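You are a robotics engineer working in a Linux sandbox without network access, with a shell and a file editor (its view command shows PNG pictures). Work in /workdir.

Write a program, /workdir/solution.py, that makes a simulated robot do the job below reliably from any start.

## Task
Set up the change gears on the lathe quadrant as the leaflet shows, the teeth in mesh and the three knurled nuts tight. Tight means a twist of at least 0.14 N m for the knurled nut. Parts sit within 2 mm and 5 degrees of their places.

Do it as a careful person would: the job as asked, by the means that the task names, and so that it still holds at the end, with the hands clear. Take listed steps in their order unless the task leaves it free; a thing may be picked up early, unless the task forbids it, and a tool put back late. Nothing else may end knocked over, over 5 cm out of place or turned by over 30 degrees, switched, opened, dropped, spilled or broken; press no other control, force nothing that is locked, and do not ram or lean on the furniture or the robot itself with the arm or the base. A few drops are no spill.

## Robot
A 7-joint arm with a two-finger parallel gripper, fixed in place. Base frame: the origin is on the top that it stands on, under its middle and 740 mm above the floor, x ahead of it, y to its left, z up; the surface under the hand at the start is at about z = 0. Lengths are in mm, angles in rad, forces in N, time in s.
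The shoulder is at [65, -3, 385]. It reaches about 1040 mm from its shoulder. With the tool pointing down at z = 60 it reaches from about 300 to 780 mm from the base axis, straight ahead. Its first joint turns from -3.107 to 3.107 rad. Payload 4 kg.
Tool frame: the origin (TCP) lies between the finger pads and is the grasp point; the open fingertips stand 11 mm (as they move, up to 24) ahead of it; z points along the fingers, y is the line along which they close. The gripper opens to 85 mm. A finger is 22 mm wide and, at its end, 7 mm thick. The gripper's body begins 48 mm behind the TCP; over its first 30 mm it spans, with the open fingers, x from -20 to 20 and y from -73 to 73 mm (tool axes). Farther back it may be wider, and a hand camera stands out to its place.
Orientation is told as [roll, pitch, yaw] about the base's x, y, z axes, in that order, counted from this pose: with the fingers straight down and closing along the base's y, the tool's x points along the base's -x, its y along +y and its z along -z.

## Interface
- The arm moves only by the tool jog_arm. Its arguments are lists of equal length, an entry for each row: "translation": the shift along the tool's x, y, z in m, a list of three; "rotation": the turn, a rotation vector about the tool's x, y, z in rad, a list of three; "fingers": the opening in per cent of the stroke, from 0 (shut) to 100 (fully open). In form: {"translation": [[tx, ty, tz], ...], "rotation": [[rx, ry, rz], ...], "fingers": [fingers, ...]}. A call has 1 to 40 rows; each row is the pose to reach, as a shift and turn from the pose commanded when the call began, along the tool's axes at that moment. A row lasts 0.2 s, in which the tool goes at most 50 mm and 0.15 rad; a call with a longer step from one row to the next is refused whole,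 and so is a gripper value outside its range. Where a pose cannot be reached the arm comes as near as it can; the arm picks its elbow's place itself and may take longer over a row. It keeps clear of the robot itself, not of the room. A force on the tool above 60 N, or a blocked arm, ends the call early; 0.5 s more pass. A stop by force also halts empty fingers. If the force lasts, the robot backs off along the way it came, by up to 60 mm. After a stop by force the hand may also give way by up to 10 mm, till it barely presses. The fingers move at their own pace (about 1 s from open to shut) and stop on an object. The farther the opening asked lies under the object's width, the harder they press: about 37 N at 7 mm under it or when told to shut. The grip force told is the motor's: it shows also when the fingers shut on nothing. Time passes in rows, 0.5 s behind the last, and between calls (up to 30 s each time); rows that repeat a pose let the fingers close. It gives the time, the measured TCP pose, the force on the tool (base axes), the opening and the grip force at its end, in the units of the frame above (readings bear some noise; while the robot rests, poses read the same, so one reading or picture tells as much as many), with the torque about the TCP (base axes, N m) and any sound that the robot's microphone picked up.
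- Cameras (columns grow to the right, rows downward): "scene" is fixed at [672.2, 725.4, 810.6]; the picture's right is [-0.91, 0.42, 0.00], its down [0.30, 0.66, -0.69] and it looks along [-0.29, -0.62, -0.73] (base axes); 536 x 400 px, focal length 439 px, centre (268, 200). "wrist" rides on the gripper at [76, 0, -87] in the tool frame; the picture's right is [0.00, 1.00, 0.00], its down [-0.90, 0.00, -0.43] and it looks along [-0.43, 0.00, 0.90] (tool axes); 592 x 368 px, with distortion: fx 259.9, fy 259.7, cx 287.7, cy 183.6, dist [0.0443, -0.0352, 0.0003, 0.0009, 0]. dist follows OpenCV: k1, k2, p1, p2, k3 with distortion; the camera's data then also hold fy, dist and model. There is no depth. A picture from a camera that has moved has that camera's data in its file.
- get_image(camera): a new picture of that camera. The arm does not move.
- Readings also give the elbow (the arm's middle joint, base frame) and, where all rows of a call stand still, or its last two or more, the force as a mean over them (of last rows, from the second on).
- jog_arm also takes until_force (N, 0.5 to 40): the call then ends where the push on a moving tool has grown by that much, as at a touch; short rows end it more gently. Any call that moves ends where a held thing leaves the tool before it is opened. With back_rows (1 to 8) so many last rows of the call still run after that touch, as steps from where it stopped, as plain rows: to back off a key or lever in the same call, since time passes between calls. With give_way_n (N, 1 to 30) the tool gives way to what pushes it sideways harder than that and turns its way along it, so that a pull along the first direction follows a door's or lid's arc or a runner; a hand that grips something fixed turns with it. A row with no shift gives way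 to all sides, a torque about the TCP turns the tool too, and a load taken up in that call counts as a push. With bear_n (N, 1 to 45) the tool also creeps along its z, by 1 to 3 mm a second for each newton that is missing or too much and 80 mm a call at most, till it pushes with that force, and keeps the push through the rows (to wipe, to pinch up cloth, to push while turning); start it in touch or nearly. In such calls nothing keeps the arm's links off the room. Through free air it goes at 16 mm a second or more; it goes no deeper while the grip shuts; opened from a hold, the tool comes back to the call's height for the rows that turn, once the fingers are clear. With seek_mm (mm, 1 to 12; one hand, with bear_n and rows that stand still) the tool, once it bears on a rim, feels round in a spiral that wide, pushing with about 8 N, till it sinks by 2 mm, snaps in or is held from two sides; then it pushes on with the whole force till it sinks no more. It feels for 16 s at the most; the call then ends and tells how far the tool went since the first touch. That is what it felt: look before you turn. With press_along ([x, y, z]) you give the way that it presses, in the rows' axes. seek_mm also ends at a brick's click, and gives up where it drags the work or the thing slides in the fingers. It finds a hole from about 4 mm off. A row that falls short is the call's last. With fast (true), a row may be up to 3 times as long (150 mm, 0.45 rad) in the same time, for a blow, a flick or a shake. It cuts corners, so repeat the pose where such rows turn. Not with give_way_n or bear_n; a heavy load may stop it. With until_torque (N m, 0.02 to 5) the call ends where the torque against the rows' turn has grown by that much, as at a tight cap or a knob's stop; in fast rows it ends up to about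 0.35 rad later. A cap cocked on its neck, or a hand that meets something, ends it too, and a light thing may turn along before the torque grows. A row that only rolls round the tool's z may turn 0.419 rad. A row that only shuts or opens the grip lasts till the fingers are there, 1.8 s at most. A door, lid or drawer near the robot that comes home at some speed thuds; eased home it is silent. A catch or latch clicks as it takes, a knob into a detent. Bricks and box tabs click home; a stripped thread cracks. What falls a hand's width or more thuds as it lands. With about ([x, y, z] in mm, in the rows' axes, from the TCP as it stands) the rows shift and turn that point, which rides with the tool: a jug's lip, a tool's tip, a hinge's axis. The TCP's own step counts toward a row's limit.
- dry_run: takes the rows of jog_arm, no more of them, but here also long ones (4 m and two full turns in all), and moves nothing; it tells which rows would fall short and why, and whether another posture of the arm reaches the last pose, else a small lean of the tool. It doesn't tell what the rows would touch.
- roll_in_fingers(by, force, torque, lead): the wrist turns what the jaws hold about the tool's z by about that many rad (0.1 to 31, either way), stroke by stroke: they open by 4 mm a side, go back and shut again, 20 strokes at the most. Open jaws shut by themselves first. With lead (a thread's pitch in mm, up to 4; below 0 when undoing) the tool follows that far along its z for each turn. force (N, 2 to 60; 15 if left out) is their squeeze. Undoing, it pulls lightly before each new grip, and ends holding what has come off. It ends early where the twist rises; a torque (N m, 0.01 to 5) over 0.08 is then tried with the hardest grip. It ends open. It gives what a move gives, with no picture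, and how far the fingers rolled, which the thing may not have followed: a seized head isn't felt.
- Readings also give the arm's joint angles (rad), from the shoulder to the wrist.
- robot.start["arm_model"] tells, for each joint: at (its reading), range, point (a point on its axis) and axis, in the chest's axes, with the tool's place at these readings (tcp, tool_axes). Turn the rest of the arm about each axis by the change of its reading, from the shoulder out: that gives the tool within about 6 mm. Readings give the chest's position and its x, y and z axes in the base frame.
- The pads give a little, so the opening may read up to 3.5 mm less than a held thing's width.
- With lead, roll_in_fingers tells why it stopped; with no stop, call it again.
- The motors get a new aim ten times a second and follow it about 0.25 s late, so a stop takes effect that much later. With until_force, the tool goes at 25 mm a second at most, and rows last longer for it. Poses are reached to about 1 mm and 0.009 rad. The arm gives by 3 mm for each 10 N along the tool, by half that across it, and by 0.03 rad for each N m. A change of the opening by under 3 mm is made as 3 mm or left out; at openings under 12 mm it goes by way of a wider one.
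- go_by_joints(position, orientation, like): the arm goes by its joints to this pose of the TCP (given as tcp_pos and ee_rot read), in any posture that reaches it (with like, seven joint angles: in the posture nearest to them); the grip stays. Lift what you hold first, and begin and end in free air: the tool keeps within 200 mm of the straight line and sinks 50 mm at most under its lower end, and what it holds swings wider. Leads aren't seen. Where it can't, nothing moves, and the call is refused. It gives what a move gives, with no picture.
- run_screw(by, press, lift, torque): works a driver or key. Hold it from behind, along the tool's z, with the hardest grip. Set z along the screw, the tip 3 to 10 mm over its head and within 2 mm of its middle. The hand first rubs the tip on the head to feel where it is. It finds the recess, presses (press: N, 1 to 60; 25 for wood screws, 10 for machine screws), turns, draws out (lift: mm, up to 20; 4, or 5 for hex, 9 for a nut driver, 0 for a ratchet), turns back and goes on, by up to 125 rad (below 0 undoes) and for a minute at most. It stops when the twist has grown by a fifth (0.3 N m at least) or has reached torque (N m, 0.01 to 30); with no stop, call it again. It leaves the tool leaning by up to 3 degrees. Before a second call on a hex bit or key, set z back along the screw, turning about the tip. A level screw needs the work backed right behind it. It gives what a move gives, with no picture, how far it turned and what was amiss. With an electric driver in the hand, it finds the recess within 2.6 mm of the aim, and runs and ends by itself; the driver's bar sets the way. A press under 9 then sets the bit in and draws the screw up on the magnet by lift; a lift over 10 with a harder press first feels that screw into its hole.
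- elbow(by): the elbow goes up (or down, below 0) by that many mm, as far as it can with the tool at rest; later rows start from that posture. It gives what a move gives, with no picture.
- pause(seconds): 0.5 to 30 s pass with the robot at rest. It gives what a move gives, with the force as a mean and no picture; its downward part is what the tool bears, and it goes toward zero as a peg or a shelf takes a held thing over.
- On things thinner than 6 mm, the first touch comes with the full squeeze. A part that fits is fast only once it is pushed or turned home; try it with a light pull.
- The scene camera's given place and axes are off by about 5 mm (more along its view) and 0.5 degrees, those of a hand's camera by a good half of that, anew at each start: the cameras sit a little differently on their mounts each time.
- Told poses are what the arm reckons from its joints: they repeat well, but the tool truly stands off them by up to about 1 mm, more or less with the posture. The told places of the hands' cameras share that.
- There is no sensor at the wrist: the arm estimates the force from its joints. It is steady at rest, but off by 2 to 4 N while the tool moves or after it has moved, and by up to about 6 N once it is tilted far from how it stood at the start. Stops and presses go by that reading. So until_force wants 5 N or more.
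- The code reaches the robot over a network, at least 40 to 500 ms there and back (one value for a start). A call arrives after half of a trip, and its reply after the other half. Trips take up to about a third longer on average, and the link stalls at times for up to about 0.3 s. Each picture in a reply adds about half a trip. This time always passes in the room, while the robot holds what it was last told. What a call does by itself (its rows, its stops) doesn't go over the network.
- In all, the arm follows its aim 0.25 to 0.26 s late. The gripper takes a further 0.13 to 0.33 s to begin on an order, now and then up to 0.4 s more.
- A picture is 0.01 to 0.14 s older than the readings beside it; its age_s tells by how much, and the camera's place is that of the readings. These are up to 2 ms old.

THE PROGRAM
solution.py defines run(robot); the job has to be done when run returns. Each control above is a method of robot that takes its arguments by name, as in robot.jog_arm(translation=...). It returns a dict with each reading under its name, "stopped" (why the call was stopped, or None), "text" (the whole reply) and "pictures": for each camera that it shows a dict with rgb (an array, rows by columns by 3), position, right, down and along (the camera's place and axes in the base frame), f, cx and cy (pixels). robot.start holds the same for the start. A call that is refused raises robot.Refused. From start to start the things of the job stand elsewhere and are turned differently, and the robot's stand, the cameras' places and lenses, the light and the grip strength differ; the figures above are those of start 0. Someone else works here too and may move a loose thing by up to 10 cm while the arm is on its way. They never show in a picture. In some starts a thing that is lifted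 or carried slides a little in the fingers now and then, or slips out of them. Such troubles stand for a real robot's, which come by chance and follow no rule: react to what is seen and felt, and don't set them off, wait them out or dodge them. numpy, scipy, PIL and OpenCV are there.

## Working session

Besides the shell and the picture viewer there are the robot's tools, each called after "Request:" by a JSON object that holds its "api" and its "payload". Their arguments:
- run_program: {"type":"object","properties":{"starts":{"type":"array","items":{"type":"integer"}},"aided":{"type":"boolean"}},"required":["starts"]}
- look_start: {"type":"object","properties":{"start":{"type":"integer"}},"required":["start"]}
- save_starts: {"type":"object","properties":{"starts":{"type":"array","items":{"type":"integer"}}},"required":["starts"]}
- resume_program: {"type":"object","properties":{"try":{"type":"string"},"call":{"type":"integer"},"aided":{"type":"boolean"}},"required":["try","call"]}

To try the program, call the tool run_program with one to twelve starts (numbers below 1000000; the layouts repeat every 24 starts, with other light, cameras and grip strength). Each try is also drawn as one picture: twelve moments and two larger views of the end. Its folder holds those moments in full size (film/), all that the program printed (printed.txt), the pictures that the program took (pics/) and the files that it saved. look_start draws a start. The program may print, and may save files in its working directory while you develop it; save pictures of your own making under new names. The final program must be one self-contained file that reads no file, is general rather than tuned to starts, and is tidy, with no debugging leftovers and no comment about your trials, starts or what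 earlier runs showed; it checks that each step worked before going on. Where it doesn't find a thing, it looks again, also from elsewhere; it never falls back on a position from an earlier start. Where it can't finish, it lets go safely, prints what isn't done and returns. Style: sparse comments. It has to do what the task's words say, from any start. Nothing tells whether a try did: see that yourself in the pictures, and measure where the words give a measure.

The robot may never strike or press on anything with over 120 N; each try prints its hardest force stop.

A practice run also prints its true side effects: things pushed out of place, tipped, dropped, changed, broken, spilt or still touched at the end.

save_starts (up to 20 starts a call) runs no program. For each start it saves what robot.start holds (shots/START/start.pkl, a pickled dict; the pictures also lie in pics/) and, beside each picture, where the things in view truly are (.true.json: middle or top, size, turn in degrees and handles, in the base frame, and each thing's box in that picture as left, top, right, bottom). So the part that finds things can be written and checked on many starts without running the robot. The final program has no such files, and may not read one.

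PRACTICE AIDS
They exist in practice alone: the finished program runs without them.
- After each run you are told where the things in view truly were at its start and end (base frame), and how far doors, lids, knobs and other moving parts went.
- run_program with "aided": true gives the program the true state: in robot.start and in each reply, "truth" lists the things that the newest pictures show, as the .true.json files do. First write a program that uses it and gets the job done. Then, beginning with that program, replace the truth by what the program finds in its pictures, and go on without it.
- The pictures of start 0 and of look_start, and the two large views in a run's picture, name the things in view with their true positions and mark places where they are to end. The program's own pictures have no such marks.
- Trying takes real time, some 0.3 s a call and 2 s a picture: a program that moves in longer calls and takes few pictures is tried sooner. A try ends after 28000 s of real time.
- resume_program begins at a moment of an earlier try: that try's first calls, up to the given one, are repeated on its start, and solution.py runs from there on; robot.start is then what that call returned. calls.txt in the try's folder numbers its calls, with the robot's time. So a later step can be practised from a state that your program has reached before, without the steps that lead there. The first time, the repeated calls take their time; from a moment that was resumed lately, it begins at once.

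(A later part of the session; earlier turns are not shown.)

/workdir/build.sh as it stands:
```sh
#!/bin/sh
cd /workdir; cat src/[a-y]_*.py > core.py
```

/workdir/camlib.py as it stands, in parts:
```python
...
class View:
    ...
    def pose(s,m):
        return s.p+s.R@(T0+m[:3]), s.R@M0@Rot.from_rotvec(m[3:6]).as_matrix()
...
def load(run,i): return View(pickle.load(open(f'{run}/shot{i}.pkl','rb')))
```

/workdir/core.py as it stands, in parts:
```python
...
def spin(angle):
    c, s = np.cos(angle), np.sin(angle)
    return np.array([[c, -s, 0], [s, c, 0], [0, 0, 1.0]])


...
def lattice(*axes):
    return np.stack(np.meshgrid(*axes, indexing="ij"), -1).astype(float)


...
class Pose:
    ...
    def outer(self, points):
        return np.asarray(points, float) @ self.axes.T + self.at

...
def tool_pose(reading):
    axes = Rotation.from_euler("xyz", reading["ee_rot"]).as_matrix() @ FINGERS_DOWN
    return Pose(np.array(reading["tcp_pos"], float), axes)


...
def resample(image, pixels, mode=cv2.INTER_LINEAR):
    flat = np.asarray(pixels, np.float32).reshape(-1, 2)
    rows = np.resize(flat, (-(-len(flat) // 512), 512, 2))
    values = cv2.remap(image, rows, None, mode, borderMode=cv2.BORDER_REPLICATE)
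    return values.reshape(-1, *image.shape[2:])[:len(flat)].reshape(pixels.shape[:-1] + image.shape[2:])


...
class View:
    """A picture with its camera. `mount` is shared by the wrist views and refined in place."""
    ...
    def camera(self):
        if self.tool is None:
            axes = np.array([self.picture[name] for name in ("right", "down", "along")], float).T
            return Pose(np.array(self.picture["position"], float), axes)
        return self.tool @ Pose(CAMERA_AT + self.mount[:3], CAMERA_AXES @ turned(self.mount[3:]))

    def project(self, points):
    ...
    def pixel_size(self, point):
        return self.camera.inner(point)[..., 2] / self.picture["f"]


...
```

```bash
cd /workdir; cat lib0.py lib1.py kin.py camlib.py; cat solution.py; nproc; free -g
```

```text
import numpy as np, cv2, time, pickle
from scipy.spatial.transform import Rotation as Rot
R0=np.diag([-1.,1,-1])
def rot_of(r): return Rot.from_euler('xyz',r['ee_rot']).as_matrix()@R0
def euler_of(R): return Rot.from_matrix(R@R0).as_euler('xyz')
def down(yaw,tilt=0): return Rot.from_euler('z',yaw).as_matrix()@Rot.from_euler('y',-tilt).as_matrix()@R0
class Arm:
    def __init__(s,robot):
        s.robot=robot; s.r=robot.start; s.f=100; s.n=0
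    @property
    def p(s): return np.array(s.r['tcp_pos'])
    @property
    def R(s): return rot_of(s.r)
    def log(s,tag,p,R):
        print(tag,np.round(p,1),(s.p-p).round(1),Rot.from_matrix(s.R@R.T).as_rotvec().round(4),s.r['stopped'],s.r['force'],s.r['joint angles'],s.r['t'],[l for l in s.r['text'].split('\n') if 'reach' in l])
    def move(s,p,R,step=40,hold=1,**kw):
        p=np.array(p,float)
        d=s.R.T@(p-s.p); w=Rot.from_matrix(s.R.T@R).as_rotvec()
        n=int(max(1,np.ceil(np.linalg.norm(d)/step),np.ceil(np.linalg.norm(w)/0.13)))
        fr=[(i+1)/n for i in range(n)]+[1]*hold
        s.r=s.robot.jog_arm(translation=[list(d*f/1000) for f in fr],rotation=[list(w*f) for f in fr],fingers=[s.f]*len(fr),**kw)
        s.log('move',p,R)
        return s.r
    def go(s,p,R,like=None):
        kw={} if like is None else dict(like=list(like))
        s.r=s.robot.go_by_joints(position=list(map(float,p)),orientation=list(euler_of(R)),**kw)
        s.log('go',np.array(p),R)
    def shot(s,cam='wrist'):
        r=s.robot.get_image(camera=cam); r['state']=s.r
        pickle.dump(r,open(f'shot{s.n}.pkl','wb')); s.n+=1
        return r
def cam_at(c,R):
    return np.array(c)-R@np.array([76,0,-87.])
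import numpy as np, cv2, time, pickle
from scipy.spatial.transform import Rotation as Rot
np.set_printoptions(suppress=True,precision=2,linewidth=200)
R0=np.diag([-1.,1,-1])
def rot_of(r): return Rot.from_euler('xyz',r['ee_rot']).as_matrix()@R0
def euler_of(R): return Rot.from_matrix(R@R0).as_euler('xyz')
def down(yaw,tilt=0): return Rot.from_euler('z',yaw).as_matrix()@Rot.from_euler('y',-tilt).as_matrix()@R0
def wrap(a): return (a+np.pi)%(2*np.pi)-np.pi
def tip(g): return 11+np.sqrt(57.15**2-(g/2-5.8)**2)-43.8
class Arm:
    def __init__(s,robot):
        s.robot=robot; s.r=robot.start; s.f=s.r['finger_gap']/.85 if s.r['finger_force']<5 else 0; s.f=min(s.f,100); s.n=0; s.cp=s.p; s.cR=s.R
    @property
    def p(s): return np.array(s.r['tcp_pos'])
    @property
    def R(s): return rot_of(s.r)
    def log(s,tag,p,R):
        ex=[l for l in s.r['text'].split('\n') if l.split(':')[0] not in ('t','tcp_pos','ee_rot','force','wrist_torque','finger_gap','finger_force','joint angles','elbow','chest position','chest axes')]
        print(tag,np.round(p,1),(s.p-p).round(1),(Rot.from_matrix(s.R@R.T).as_rotvec()*1000).round(0),s.r['force'],s.r['wrist_torque'],s.r['finger_gap'],s.r['finger_force'],s.r['t'],ex)
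    def move(s,p,R=None,step=40,hold=1,tag='move',**kw):
        p=np.array(p,float); R=s.cR if R is None else R
        d=s.cR.T@(p-s.cp); w=Rot.from_matrix(s.cR.T@R).as_rotvec()
        n=int(max(1,np.ceil(np.linalg.norm(d)/step),np.ceil(np.linalg.norm(w)/0.13)))
        fr=[(i+1)/n for i in range(n)]+[1]*hold
        s.r=s.robot.jog_arm(translation=[list(d*f/1000) for f in fr],rotation=[list(w*f) for f in fr],fingers=[s.f]*len(fr),**kw)
        s.cp=p; s.cR=R
        if s.r['stopped'] or 'reach' in s.r['text'] or 'bear_n' in kw: s.cp=s.p; s.cR=s.R
        if tag: s.log(tag,p,R)
        return s.r
    def grip(s,gap,tag='grip'):
        s.f=gap/.85; s.move(s.cp,hold=2,tag=tag)
    def go(s,p,yaw):
        az=np.arctan2(p[1],p[0]-60); R=down(yaw)
        s.r=s.robot.go_by_joints(position=list(map(float,p)),orientation=list(euler_of(R)),like=[az,.8,0,1.7,0,.65,float(np.clip(wrap(yaw-az-np.pi),-3,3))])
        s.cp=np.array(p,float); s.cR=R
    def shot(s,cam='wrist'):
        r=s.robot.get_image(camera=cam); r['state']=s.r
        pickle.dump(r,open(f'shot{s.n}.pkl','wb')); s.n+=1
        return r
import numpy as np, pickle
from scipy.spatial.transform import Rotation as Rot
def axis_rot(a,t):
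    K=np.array([[0,-a[2],a[1]],[a[2],0,-a[0]],[-a[1],a[0],0]])
    return np.eye(3)+np.sin(t)*K+(1-np.cos(t))*K@K
class Kin:
    def __init__(s,start):
        m=start['arm_model']; c=np.array(start['chest position'])
        s.at=np.array(m['at']); s.pt=np.array(m['point'])+c; s.ax=np.array(m['axis']); s.ax/=np.linalg.norm(s.ax,axis=1)[:,None]
        s.tcp=np.array(m['tcp'])+c; s.R=np.array(m['tool_axes']).T; s.lim=np.array(m['range'])
    def fk(s,q):
        R=np.eye(3); t=np.zeros(3); P=[];A=[]
        for i in range(7):
            P.append(R@s.pt[i]+t); A.append(R@s.ax[i])
            Ri=axis_rot(s.ax[i],q[i]-s.at[i]); t=t+R@(s.pt[i]-Ri@s.pt[i]); R=R@Ri
        return R@s.tcp+t,R@s.R,np.array(P),np.array(A)
if __name__=='__main__':
    np.set_printoptions(precision=3,suppress=True)
    for st in (0,4,13):
        d=pickle.load(open(f'shots/{st}/start.pkl','rb')); k=Kin(d)
        print(k.fk(np.zeros(7)))
    d=pickle.load(open('shots/4/start.pkl','rb')); k=Kin(d)
    for i in range(18):
        r=pickle.load(open(f'runs/005_start4/shot{i}.pkl','rb')); s=r['state']; pic=r['pictures']['wrist']
        p,R,_,_=k.fk(s['joint angles'])
        Rt=Rot.from_euler('xyz',s['ee_rot']).as_matrix()@np.diag([-1.,1,-1])
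        C=np.array([pic['right'],pic['down'],pic['along']]).T
        print(p-s['tcp_pos'],Rt.T@(pic['position']-s['tcp_pos']),Rot.from_matrix(Rt.T@C).as_rotvec())
    for st in range(0,40,4):
        d=pickle.load(open(f'shots/{st}/start.pkl','rb')); pic=d['pictures']['wrist']; s=d
        Rt=Rot.from_euler('xyz',s['ee_rot']).as_matrix()@np.diag([-1.,1,-1])
        C=np.array([pic['right'],pic['down'],pic['along']]).T
        print(st,Rt.T@(pic['position']-s['tcp_pos']),Rot.from_matrix(Rt.T@C).as_rotvec(),pic['f'],pic['fy'],pic['cx'],pic['cy'],pic['dist'])
import pickle,numpy as np,cv2
from scipy.spatial.transform import Rotation as Rot
from scipy.ndimage import map_coordinates
R0=np.diag([-1.,1,-1])
M0=Rot.from_rotvec([-0.349,-0.3489,1.5423]).as_matrix(); T0=np.array([76.2,0,-86.9])
class View:
    def __init__(s,r):
        s.pic=r['pictures']['wrist']; st=r['state']; s.img=s.pic['rgb'].astype(np.float32)
        s.p=np.array(st['tcp_pos']); s.R=Rot.from_euler('xyz',st['ee_rot']).as_matrix()@R0
        s.C=np.array([s.pic['right'],s.pic['down'],s.pic['along']]).T; s.c=np.array(s.pic['position'])
    def pose(s,m):
        return s.p+s.R@(T0+m[:3]), s.R@M0@Rot.from_rotvec(m[3:6]).as_matrix()
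    def proj(s,X,m=np.zeros(6)):
        c,C=s.pose(m); v=(X-c)@C; x=v[...,0]/v[...,2]; y=v[...,1]/v[...,2]
        k1,k2,p1,p2,k3=s.pic['dist']; r2=x*x+y*y; f=1+k1*r2+k2*r2*r2
        xd=x*f+2*p1*x*y+p2*(r2+2*x*x); yd=y*f+p1*(r2+2*y*y)+2*p2*x*y
        return np.stack([xd*s.pic['f']+s.pic['cx'],yd*s.pic['fy']+s.pic['cy']],-1)
    def rect(s,cx,cy,z,hw,hh,res,m=np.zeros(6),yaw=0):
        u,v=np.meshgrid(np.arange(-hw,hw,res),-np.arange(-hh,hh,res))
        X=np.stack([cx+u*np.cos(yaw)-v*np.sin(yaw),cy+u*np.sin(yaw)+v*np.cos(yaw),u*0+z],-1)
        uv=s.proj(X,m).astype(np.float32)
        return cv2.remap(s.pic['rgb'],uv[...,0],uv[...,1],cv2.INTER_CUBIC)
def load(run,i): return View(pickle.load(open(f'{run}/shot{i}.pkl','rb')))
import numpy as np, cv2, time, pickle
from scipy.spatial.transform import Rotation as Rot
np.set_printoptions(suppress=True,precision=2,linewidth=200)
R0=np.diag([-1.,1,-1])
def rot_of(r): return Rot.from_euler('xyz',r['ee_rot']).as_matrix()@R0
def euler_of(R): return Rot.from_matrix(R@R0).as_euler('xyz')
def down(yaw,tilt=0): return Rot.from_euler('z',yaw).as_matrix()@Rot.from_euler('y',-tilt).as_matrix()@R0
def wrap(a): return (a+np.pi)%(2*np.pi)-np.pi
def tip(g): return 11+np.sqrt(57.15**2-(g/2-5.8)**2)-43.8
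class Arm:
    def __init__(s,robot):
        s.robot=robot; s.r=robot.start; s.f=s.r['finger_gap']/.85 if s.r['finger_force']<5 else 0; s.f=min(s.f,100); s.n=0; s.cp=s.p; s.cR=s.R
    @property
    def p(s): return np.array(s.r['tcp_pos'])
    @property
    def R(s): return rot_of(s.r)
    def log(s,tag,p,R):
        ex=[l for l in s.r['text'].split('\n') if l.split(':')[0] not in ('t','tcp_pos','ee_rot','force','wrist_torque','finger_gap','finger_force','joint angles','elbow','chest position','chest axes')]
        print(tag,np.round(p,1),(s.p-p).round(1),(Rot.from_matrix(s.R@R.T).as_rotvec()*1000).round(0),s.r['force'],s.r['wrist_torque'],s.r['finger_gap'],s.r['finger_force'],s.r['t'],ex)
    def move(s,p,R=None,step=40,hold=1,tag='move',**kw):
        p=np.array(p,float); R=s.cR if R is None else R
        d=s.cR.T@(p-s.cp); w=Rot.from_matrix(s.cR.T@R).as_rotvec()
        n=int(max(1,np.ceil(np.linalg.norm(d)/step),np.ceil(np.linalg.norm(w)/0.13)))
        fr=[(i+1)/n for i in range(n)]+[1]*hold
        s.r=s.robot.jog_arm(translation=[list(d*f/1000) for f in fr],rotation=[list(w*f) for f in fr],fingers=[s.f]*len(fr),**kw)
        s.cp=p; s.cR=R
        if s.r['stopped'] or 'reach' in s.r['text'] or 'bear_n' in kw: s.cp=s.p; s.cR=s.R
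        if tag: s.log(tag,p,R)
        return s.r
    def grip(s,gap,tag='grip'):
        s.f=gap/.85; s.move(s.cp,hold=2,tag=tag)
    def go(s,p,yaw):
        az=np.arctan2(p[1],p[0]-60); R=down(yaw)
        s.r=s.robot.go_by_joints(position=list(map(float,p)),orientation=list(euler_of(R)),like=[az,.8,0,1.7,0,.65,float(np.clip(wrap(yaw-az-np.pi),-3,3))])
        s.cp=np.array(p,float); s.cR=R
    def shot(s,cam='wrist'):
        r=s.robot.get_image(camera=cam); r['state']=s.r
        pickle.dump(r,open(f'shot{s.n}.pkl','wb')); s.n+=1
        return r
A=np.array([433.6,238.7]);B=np.array([484.7,249.7]);C=np.array([531.7,234.5])
def pick(a,xy,yaw,w,low):
    a.go([*xy,140],yaw); a.grip(min(85,w+16),None)
    a.move([*xy,tip(w)+low],step=20,tag=None); a.grip(max(0,w-8)); a.move([*xy,140],step=20,tag=None)
def put(a,xy,yaw,w,low,z0,z1,turn=0):
    a.go([*xy,140],yaw); h=tip(w)+low
    a.move([*xy,z0+3+h],step=20,tag='above'); a.shot()
    if turn:
        a.move([*xy,40+h],step=2,until_force=8,tag='ins0')
        a.move(a.cp,down(yaw+turn),tag='turn')
    a.move([*xy,z1-3+h],step=2,until_force=8,tag='ins'); print('  bottom at',a.p[2]-h)
    if a.p[2]-h>z1+2:
        a.shot()
        a.move(a.cp,hold=3,bear_n=10,seek_mm=2,tag='seek'); print('  bottom at',a.p[2]-h)
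def leave(a,w):
    a.grip(w+9,'open'); a.move([*a.cp[:2],140],step=20,tag=None); a.shot()
def run(robot):
    a=Arm(robot); rad=np.radians
    for xy,k,s in (((412,311),-8,B),((620,277),72,A),((555,308),-27,C)):
        print('bush'); pick(a,xy,rad(k)+np.pi,18,12); put(a,s,np.pi,18,12,64,22); leave(a,18)
    def mesh(ai,Ni,pi_,Nj,pj,near):
        ph=np.arctan2(*(pj-pi_)[::-1]); return near+wrap(np.pi-Ni*(ai-ph)-Nj*(near-ph-np.pi))/Nj
    print('black'); pick(a,(374,0),rad(-83)+np.pi,60,1.5); put(a,B,np.pi,60,1.5,64,26); leave(a,60)
    t=mesh(0,28,B,24,A,0); print('steel',t); pick(a,(259,193),rad(-31)+np.pi,52,1.5); put(a,A,np.pi,52,1.5,64,26,t); leave(a,52)
    u=mesh(0,22,B,27,C,0); print('collar',u); pick(a,(358,207),rad(-99)+np.pi,29,1.5); put(a,C,np.pi,29,1.5,64,26,u); leave(a,29)
    print('brass'); pick(a,(441,147),rad(-74)+np.pi,48,1.5); put(a,B,np.pi,48,1.5,64,38); leave(a,48)
    print('brown'); pick(a,(309,362),rad(84)+np.pi,58,1.5); put(a,C,np.pi+u,58,1.5,64,38); leave(a,58)
    print('collar'); pick(a,(691,231),rad(117)+np.pi,29,1.5); put(a,A,np.pi+t,29,1.5,64,38); leave(a,29)
    for xy,s in (((516,76),B),((605,164),A)):
        print('nut'); pick(a,xy,np.pi,24,3); put(a,s,np.pi,24,3,64,61)
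        for k in range(5):
            a.r=robot.roll_in_fingers(by=25,force=15,torque=0.22,lead=1.25); a.log('roll',a.cp,a.cR); a.shot()
        a.cp=a.p;a.cR=a.R; leave(a,24)
2
               total        used        free      shared  buff/cache   available
Mem:               3           0           3           0           0           3
Swap:              0           0           0
```

```bash
cd /workdir; cat geo.py; cat shots/4/pics/000_scene.true.json; ls shots/4 shots/4/pics; ls runs/008_start4 runs/008_start4/pics | head -80
```

```text
from camlib import *
from scipy.optimize import least_squares
np.set_printoptions(precision=3,suppress=True,linewidth=150)
V=[load('runs/006_start4',i) for i in range(8)]+[load('runs/005_start4',i) for i in (9,10,11)]
def seg(a,b,n):
    a=np.array(a,float);b=np.array(b,float);t=np.linspace(.08,.92,n)[:,None]
    return a+t*(b-a),np.tile((b-a)/np.linalg.norm(b-a),(n,1))
def rect(cx,cy,w,h,z,n):
    c=[(cx-w/2,cy-h/2,z),(cx+w/2,cy-h/2,z),(cx+w/2,cy+h/2,z),(cx-w/2,cy+h/2,z)]
    return [seg(c[i],c[(i+1)%4],n[i%2]) for i in range(4)]
def circ(x,y,z,r,n,a0=0,a1=2*np.pi):
    a=np.linspace(a0,a1,n,endpoint=False)
    return np.stack([x+r*np.cos(a),y+r*np.sin(a),z+0*a],1),np.stack([-np.sin(a),np.cos(a),0*a],1)
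def edges(v,uv,n,rad):
    s=np.arange(-rad-1,rad+1.01,.25)
    P=uv[:,None]+s[None,:,None]*n[:,None]
    I=cv2.remap(v.img,P[...,0].astype(np.float32),P[...,1].astype(np.float32),cv2.INTER_CUBIC)
    g=np.linalg.norm(I[:,8:]-I[:,:-8],axis=2); s=s[4:-4]
    k=np.argmax(g*np.exp(-.5*(s/rad)**2),1); 
    for _ in range(3):
        k=np.clip(k,1,len(s)-2); i=np.arange(len(k)); k=k+np.argmax(np.stack([g[i,k-1],g[i,k],g[i,k+1]]),0)-1
    ok=(k>0)&(k<len(s)-1); k=np.clip(k,1,len(s)-2)
    a,b,c=g[i,k-1],g[i,k],g[i,k+1]; d=s[k]+.25*np.clip(.5*(a-c)/np.minimum(a-2*b+c,-1e-6),-1,1)
    ok&=(b>15)&(uv[:,0]>3)&(uv[:,0]<588)&(uv[:,1]>3)&(uv[:,1]<364)
    return d,ok
names='mx my mz rx ry rz qx qy qa L W zp lx ly lw lh zl ax ay bx by cx cy zt rt'.split()
x0=np.array([0,0,0,0,0,0,486,234,0,180,95,6,0,-36,75,11,6,-49,-2,1,10,48,-6,57,3.5],float)
def model(x,v):
    g=dict(zip(names,x)); parts=rect(0,0,g['L'],g['W'],g["zp"],(24,14))+rect(g['lx'],g['ly'],g['lw'],g['lh'],g["zl"],(20,5))
    for k in 'abc': parts.append(circ(g[k+'x'],g[k+'y'],g['zt'],g['rt'],20))
    P=np.vstack([p for p,t in parts]);T=np.vstack([t for p,t in parts]); ids=np.concatenate([[i]*len(p) for i,(p,t) in enumerate(parts)])
    R=Rot.from_euler('z',g['qa']).as_matrix()
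    return P@R.T+[g['qx'],g['qy'],0],T@R.T,ids
def draw(x,sel,fn):
    ims=[]
    for j in sel:
        v=V[j];P,T,_=model(x,v);uv=v.proj(P,x[:6]); im=cv2.resize(v.pic['rgb'][:,:,::-1],None,fx=2.4,fy=2.4,interpolation=cv2.INTER_CUBIC)
        for u in uv: cv2.circle(im,tuple(((u+.5)*2.4).astype(int)),1,(0,0,255),-1)
        ims.append(im[100:800,300:1100])
    cv2.imwrite(fn,np.vstack([np.hstack(ims[:2]),np.hstack(ims[2:])]))
def fit(x,free,rads):
    idx=[names.index(n) for n in free]
    for rad in rads:
        obs=[]
        for v in V:
            P,T,ids=model(x,v);uv=v.proj(P,x[:6]);t=v.proj(P+T*.1,x[:6])-uv;t/=np.linalg.norm(t,axis=1)[:,None];n=np.stack([t[:,1],-t[:,0]],1)
            d,ok=edges(v,uv,n,rad); obs.append((uv+d[:,None]*n,n,ok,ids))
        def res(y):
            xx=x.copy();xx[idx]=y
            return np.concatenate([(((v.proj(model(xx,v)[0],xx[:6])-o)*n).sum(1))[ok] for v,(o,n,ok,_) in zip(V,obs)]+[xx[:3]*.3])
        r=least_squares(res,x[idx],loss='cauchy',f_scale=rad/6,x_scale='jac'); x=x.copy();x[idx]=r.x
        print(rad,np.median(abs(r.fun)))
    print({n:round(float(a),4) for n,a in zip(names,x)})
    return x
if __name__=='__main__':
    x=fit(x0,names[:9],(10,8,6,6,4,4,3))
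    x=fit(x,names[:17],(4,4,3,3,2,2))
    def ray(v,u,m):
        c,C=v.pose(m); p=v.pic; K=np.array([[p['f'],0,p['cx']],[0,p['fy'],p['cy']],[0,0,1]])
        n=cv2.undistortPoints(np.array([[u]],float),K,np.array(p['dist']))[0,0]; d=C@[n[0],n[1],1]; return c,d/np.linalg.norm(d)
    # tips picked in the rectified pictures (z=6 plane, nominal mount)
    pk={2:{'b':(1098-880,90),'c':(1383-880,184)},5:{'a':(35,886-560),'b':(345,820-560),'c':(628,912-560)},0:{'c':(663,64)}}
    for k in 'bc':
        A=np.zeros((3,3));b=np.zeros(3)
        for j,d in pk.items():
            if k in d:
                u=V[j].proj(np.array([497-110+d[k][0]*.25,222+70-d[k][1]*.25,6.])); c,dd=ray(V[j],u,x[:6]); M=np.eye(3)-np.outer(dd,dd);A+=M;b+=M@c
        X=np.linalg.solve(A,b); print(k,X-[x[6],x[7],0]); x[names.index(k+'x')]=X[0]-x[6];x[names.index(k+'y')]=X[1]-x[7]; x[names.index('zt')]=X[2]
    u=V[5].proj(np.array([497-110+35*.25,222+70-326*.25,6.])); c,dd=ray(V[5],u,x[:6]); X=c+dd*(x[names.index('zt')]-c[2])/dd[2]; x[17:19]=X[:2]-x[6:8]
    x=fit(x,names,(3,2,2,1.5,1.5))
    print(np.hypot(*(x[17:19]-x[19:21])),np.hypot(*(x[21:23]-x[19:21])))
    np.save('geo4.npy',x); draw(x,(0,2,5,7),'v/a.png')
{"time_s": 0.0, "things": [{"name": "keyed bush", "centre": [412.0, 311.0, 14.0], "size": [28.0, 28.0, 28.0], "yaw": -8.0, "tilt": 0, "foot_top_z": [0.0, 28.0], "box": [282, 193, 295, 210]}, {"name": "keyed bush", "centre": [620.0, 277.0, 14.0], "size": [28.0, 28.0, 28.0], "yaw": 72.0, "tilt": 0, "foot_top_z": [0.0, 28.0], "box": [314, 263, 331, 284]}, {"name": "keyed bush", "centre": [555.0, 308.0, 14.0], "size": [28.0, 28.0, 28.0], "yaw": -27.0, "tilt": 0, "foot_top_z": [0.0, 28.0], "box": [312, 235, 328, 255]}, {"name": "bright steel gear", "centre": [259.0, 193.0, 6.0], "size": [52.0, 52.0,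 12.0], "yaw": -31.0, "tilt": 0, "foot_top_z": [0.0, 12.0], "box": [197, 170, 221, 187]}, {"name": "black iron gear", "centre": [374.0, 0.0, 6.0], "size": [60.0, 60.0, 12.0], "yaw": -83.0, "tilt": 0, "foot_top_z": [0.0, 12.0], "box": [114, 221, 147, 245]}, {"name": "yellow brass gear", "centre": [441.0, 147.0, 6.0], "size": [48.0, 48.0, 12.0], "yaw": -74.0, "tilt": 0, "foot_top_z": [0.0, 12.0], "box": [203, 223, 229, 244]}, {"name": "brown fiber gear", "centre": [309.0, 362.0, 6.0], "size": [58.0, 58.0, 12.0], "yaw": 84.0, "tilt": 0, "foot_top_z": [0.0, 12.0], "box": [276, 164, 303, 182]}, {"name": "red spacing collar", "centre": [358.0, 207.0, 6.0], "size": [29.0, 29.0, 12.0], "yaw": -99.0, "tilt": 0, "foot_top_z": [0.0, 12.0], "box": [223, 195, 238, 208]}, {"name": "red spacing collar", "centre": [691.0, 231.0, 6.0], "size": [29.0, 29.0, 12.0], "yaw": 117.0, "tilt": 0, "foot_top_z": [0.0, 12.0], "box": [308, 304, 327, 323]}, {"name": "knurled nut", "centre": [813.0, 344.0, 8.0], "size": [24.0, 23.0, 16.0], "yaw": 34.0, "tilt": 0, "foot_top_z": [0.0, 16.0], "box": [415, 338, 434, 357]}, {"name": "knurled nut", "centre": [516.0, 76.0, 8.0], "size": [24.0, 23.0, 16.0], "yaw": 77.0, "tilt": 0, "foot_top_z": [0.0, 16.0], "box": [183, 261, 198, 277]}, {"name": "knurled nut", "centre": [605.0, 164.0, 8.0], "size": [24.0, 23.0, 16.0], "yaw": 171.0, "tilt": 0, "foot_top_z": [0.0, 16.0], "box": [250, 280, 264, 297]}, {"name": "change gear leaflet", "centre": [544.0, 567.0, 133.0], "size": [420.0, 193.0, 265.0], "yaw": 2.0, "tilt": 0, "foot_top_z": [0.0, 265.0], "box": [336, 44, 536, 297]}]}shots/4:
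pics
start.pkl

shots/4/pics:
000_scene.json
000_scene.png
000_scene.true.json
000_wrist.json
000_wrist.png
000_wrist.true.json
runs/008_start4:
calls.txt
film
film.png
pics
printed.txt
shot0.pkl
shot1.pkl
shot10.pkl
shot11.pkl
shot12.pkl
shot13.pkl
shot14.pkl
shot15.pkl
shot16.pkl
shot17.pkl
shot18.pkl
shot19.pkl
shot2.pkl
shot20.pkl
shot21.pkl
shot22.pkl
shot23.pkl
shot24.pkl
shot25.pkl
shot26.pkl
shot27.pkl
shot28.pkl
shot29.pkl
shot3.pkl
shot30.pkl
shot31.pkl
shot32.pkl
shot33.pkl
shot34.pkl
shot35.pkl
shot36.pkl
shot37.pkl
shot38.pkl
shot39.pkl
shot4.pkl
shot40.pkl
shot41.pkl
shot5.pkl
shot6.pkl
shot7.pkl
shot8.pkl
shot9.pkl
solution.py

runs/008_start4/pics:
000_scene.json
000_scene.png
000_wrist.json
000_wrist.png
011_wrist.json
011_wrist.png
014_wrist.json
014_wrist.png
019_wrist.json
019_wrist.png
030_wrist.json
030_wrist.png
033_wrist.json
033_wrist.png
038_wrist.json
038_wrist.png
048_wrist.json
048_wrist.png
051_wrist.json
051_wrist.png
056_wrist.json
056_wrist.png
066_wrist.json
066_wrist.png
069_wrist.json
069_wrist.png
074_wrist.json
074_wrist.png
084_wrist.json
```

```bash
cd /workdir; cat > v/mk.py <<'E'
import pickle,cv2,numpy as np
ims=[cv2.resize(pickle.load(open(f'shots/{s}/start.pkl','rb'))['pictures']['scene']['rgb'][:,:,::-1],None,fx=.9,fy=.9) for s in range(12)]
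cv2.imwrite('v/a.png',np.vstack([np.hstack(ims[i:i+4]) for i in (0,4,8)]))
ims=[pickle.load(open(f'runs/005_start4/shot{s}.pkl','rb'))['pictures']['wrist']['rgb'][:,:,::-1] for s in range(9,18)]
cv2.imwrite('v/b.png',np.vstack([np.hstack(ims[i:i+3]) for i in (0,3,6)]))
ims=[pickle.load(open(f'runs/008_start4/shot{s}.pkl','rb'))['pictures']['wrist']['rgb'][:,:,::-1] for s in range(0,24,2)]
cv2.imwrite('v/c.png',np.vstack([np.hstack(ims[i:i+3]) for i in (0,3,6,9)]))
E
python v/mk.py
```

```text
(no output)
```

View /workdir/v/a.png

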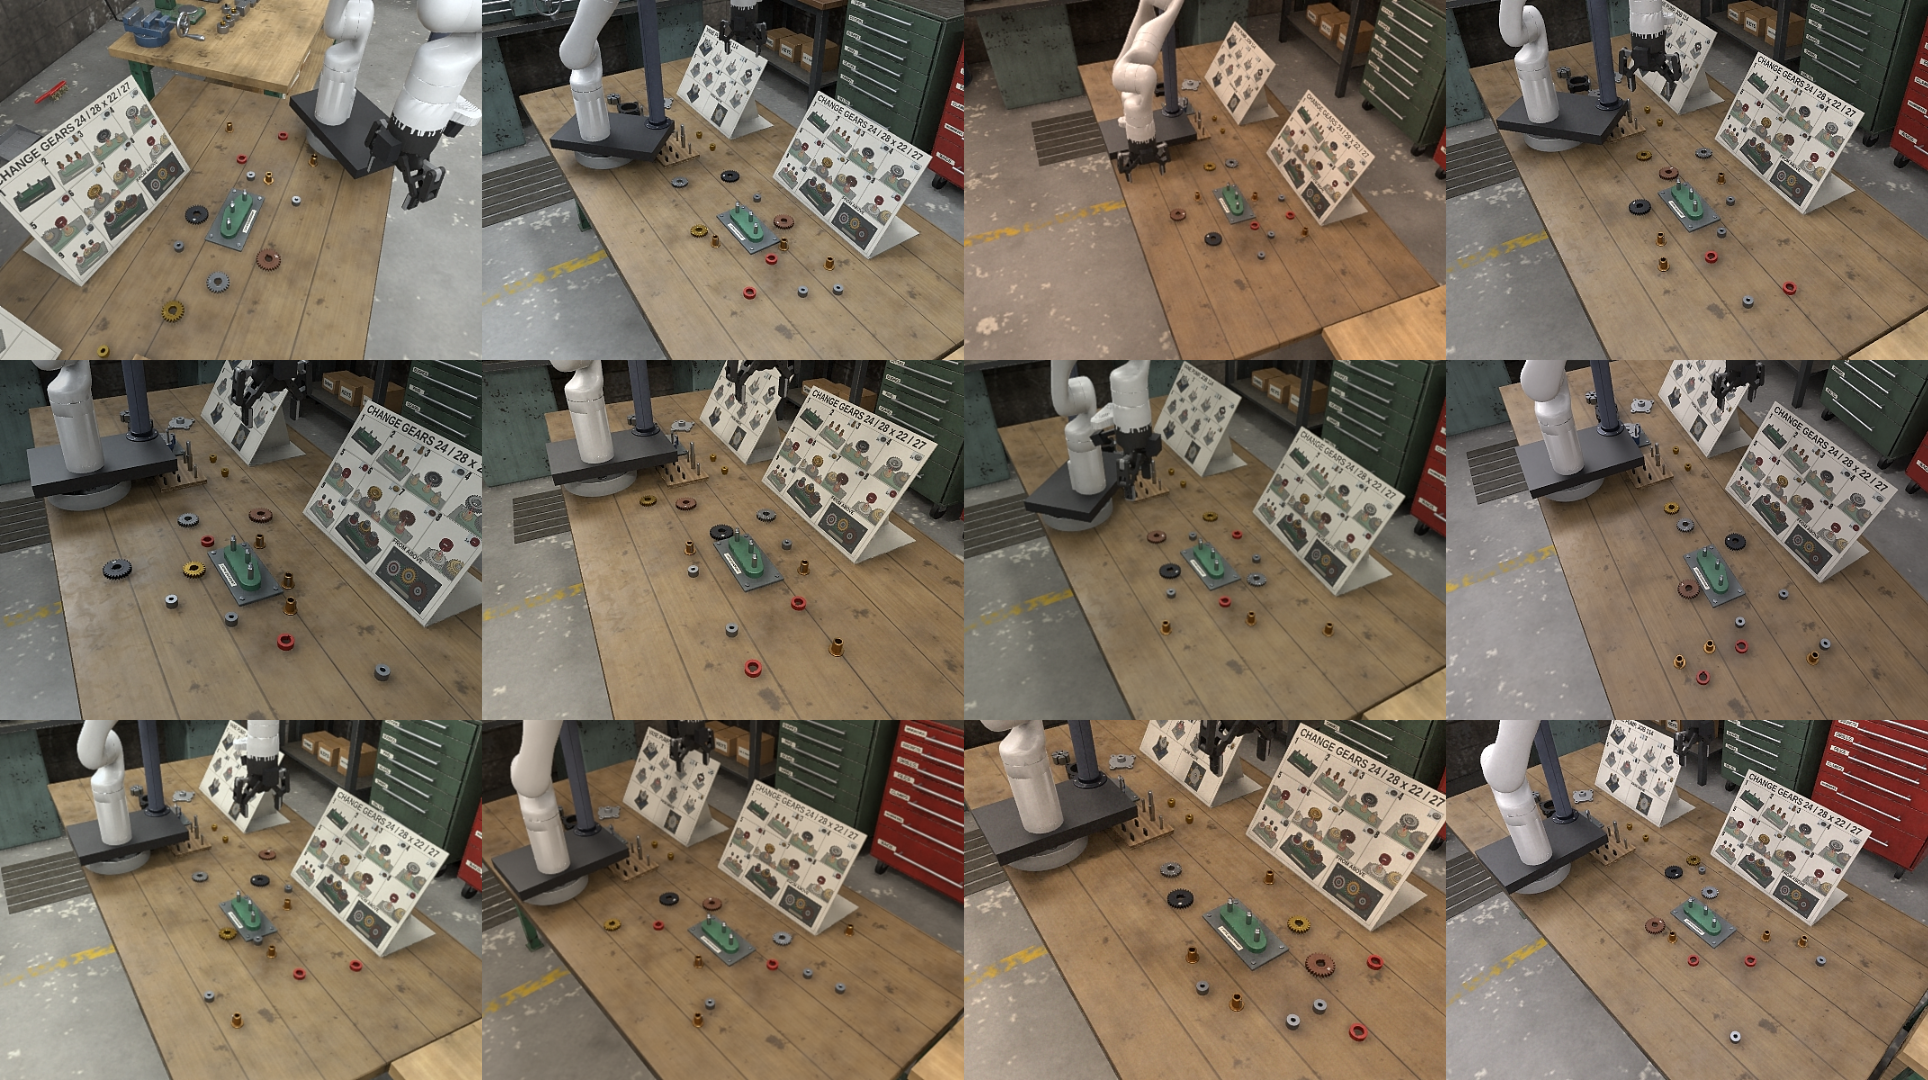

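View /workdir/v/b.png

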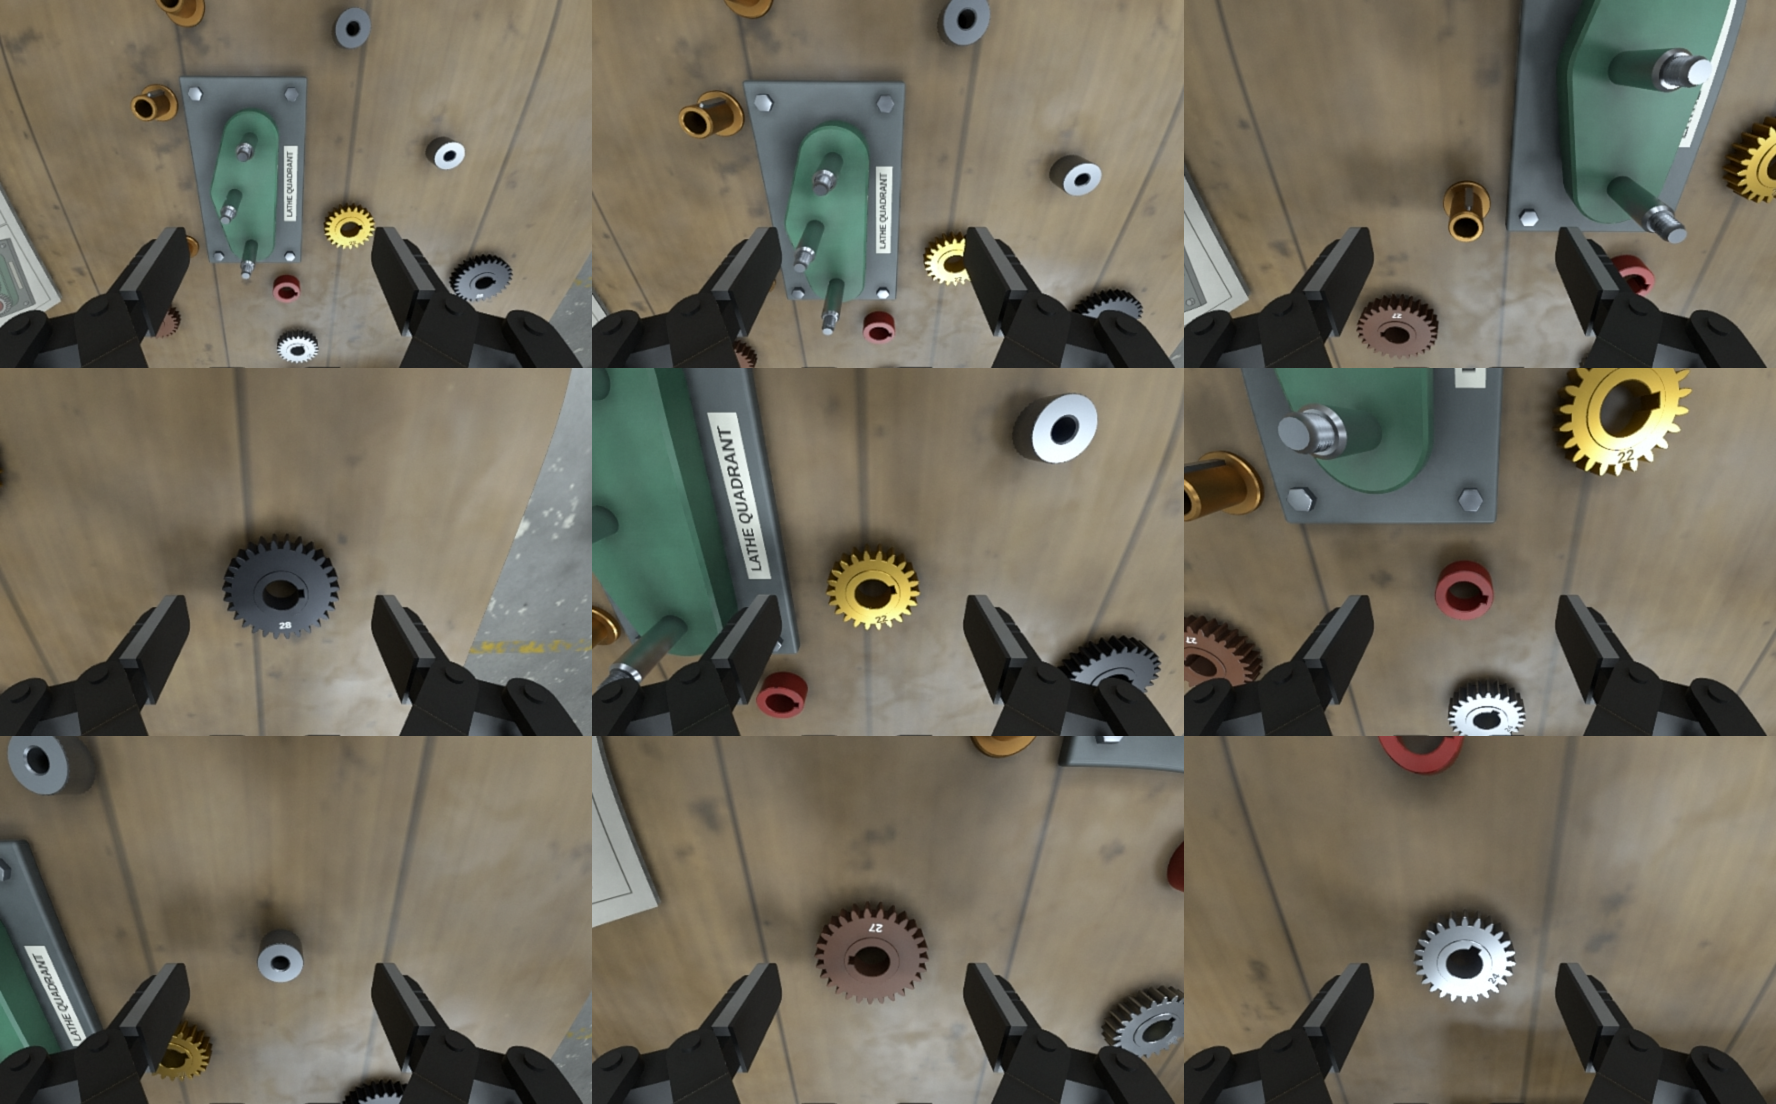

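View /workdir/v/c.png

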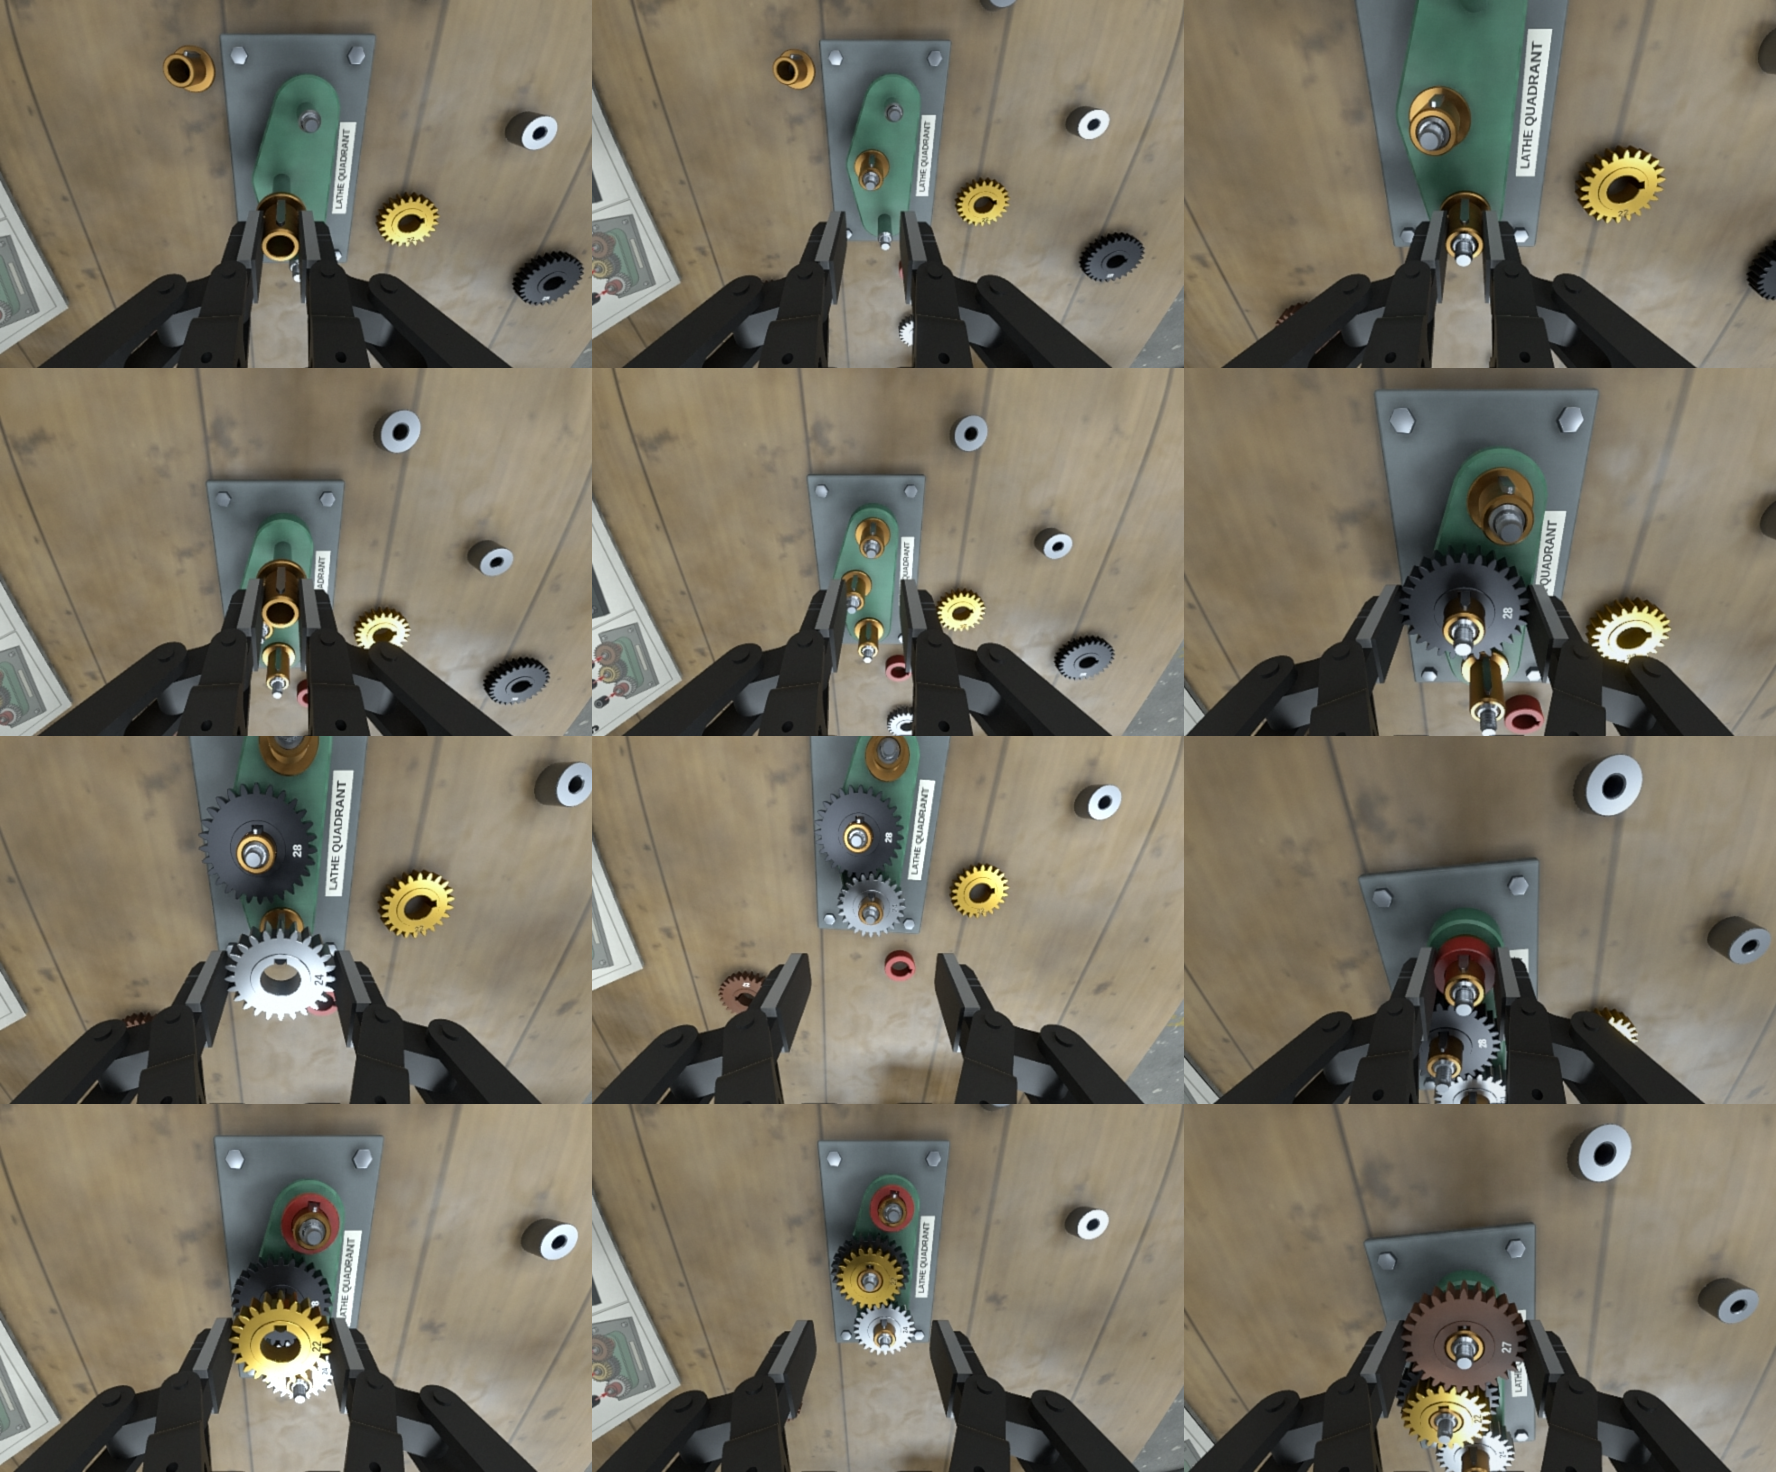

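```bash
cd /workdir; cat > dv.py <<'E'
from core import *
import pickle
np.set_printoptions(precision=2,suppress=True,linewidth=200)
M4=np.array([-0.18,3.2,1.0,0.0003,0.0039,-0.0024])
def old(run,i,mount=M4):
    r=pickle.load(open(f'runs/{run}/shot{i}.pkl','rb')); return View(r['pictures']['wrist'],tool_pose(r['state']),r['state']['finger_gap'],mount)
def rect(v,pose,z,h,n=440):
    g=np.linspace(-h,h,n); P=lattice(-g,-g,[z])[:,:,0]
    return np.uint8(np.clip(resample(v.rgb,v.project(pose.outer(P)),cv2.INTER_CUBIC),0,255))[:,:,::-1].copy()
def crop(v,p,h,n=440,marks=()):
    c=v.project(np.array(p,float)); r=h/v.pixel_size(np.array(p,float)); g=np.linspace(-r,r,n)
    px=np.stack(np.meshgrid(g+c[0],g+c[1]),-1)
    im=np.uint8(np.clip(resample(v.rgb,px,cv2.INTER_CUBIC),0,255))[:,:,::-1].copy()
    for P,col in marks:
        for u in (v.project(P)-c+r)*(n-1)/(2*r): cv2.circle(im,(int(round(u[0])),int(round(u[1]))),1,col,-1)
    return im
def sheet(ims,cols,fn='v/a.png'):
    ims=list(ims)
    while len(ims)%cols: ims.append(ims[0]*0)
    cv2.imwrite(fn,np.vstack([np.hstack(ims[i:i+cols]) for i in range(0,len(ims),cols)]))
def label(im,t,y=14):
    cv2.putText(im,t,(3,y),0,.45,(0,0,0),3); cv2.putText(im,t,(3,y),0,.45,(255,255,255),1); return im
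E
sh build.sh; cat > t2.py <<'E'
from dv import *
ims=[]
for i in (15,16,17):
    v=old('006_start4',i); c=v.camera.at; print(c)
    b=min([(412,311),(620,277),(555,308)],key=lambda p:np.hypot(*(c[:2]-p))); ims.append(crop(v,(*b,20),22))
v=old('008_start4',0); ims.append(crop(v,v.tool.outer([0,0,22]),24))
v=old('008_start4',8); ims.append(crop(v,(531.7,234.5,44),24)); ims.append(crop(v,(484.7,249.7,44),24))
v=old('008_start4',4); ims.append(crop(v,(484.7,249.7,44),24))
v=old('008_start4',1); ims.append(crop(v,v.tool.outer([0,0,22]),24))
ims.append(rect(old('005_start4',12),Pose(np.array([374,0,0.]),spin(np.radians(-83))),12,33))
ims.append(rect(old('005_start4',13),Pose(np.array([441,147,0.]),spin(np.radians(-74))),12,33))
ims.append(rect(old('005_start4',14),Pose(np.array([358,207,0.]),spin(np.radians(-99))),12,22))
ims.append(rect(old('005_start4',15),Pose(np.array([516,76,0.]),spin(np.radians(0))),16,22))
sheet(ims,4)
E
python t2.py
```

```text
[651.03 273.28 130.69]
[643.41 297.45 130.75]
[623.29 307.46 131.22]
```

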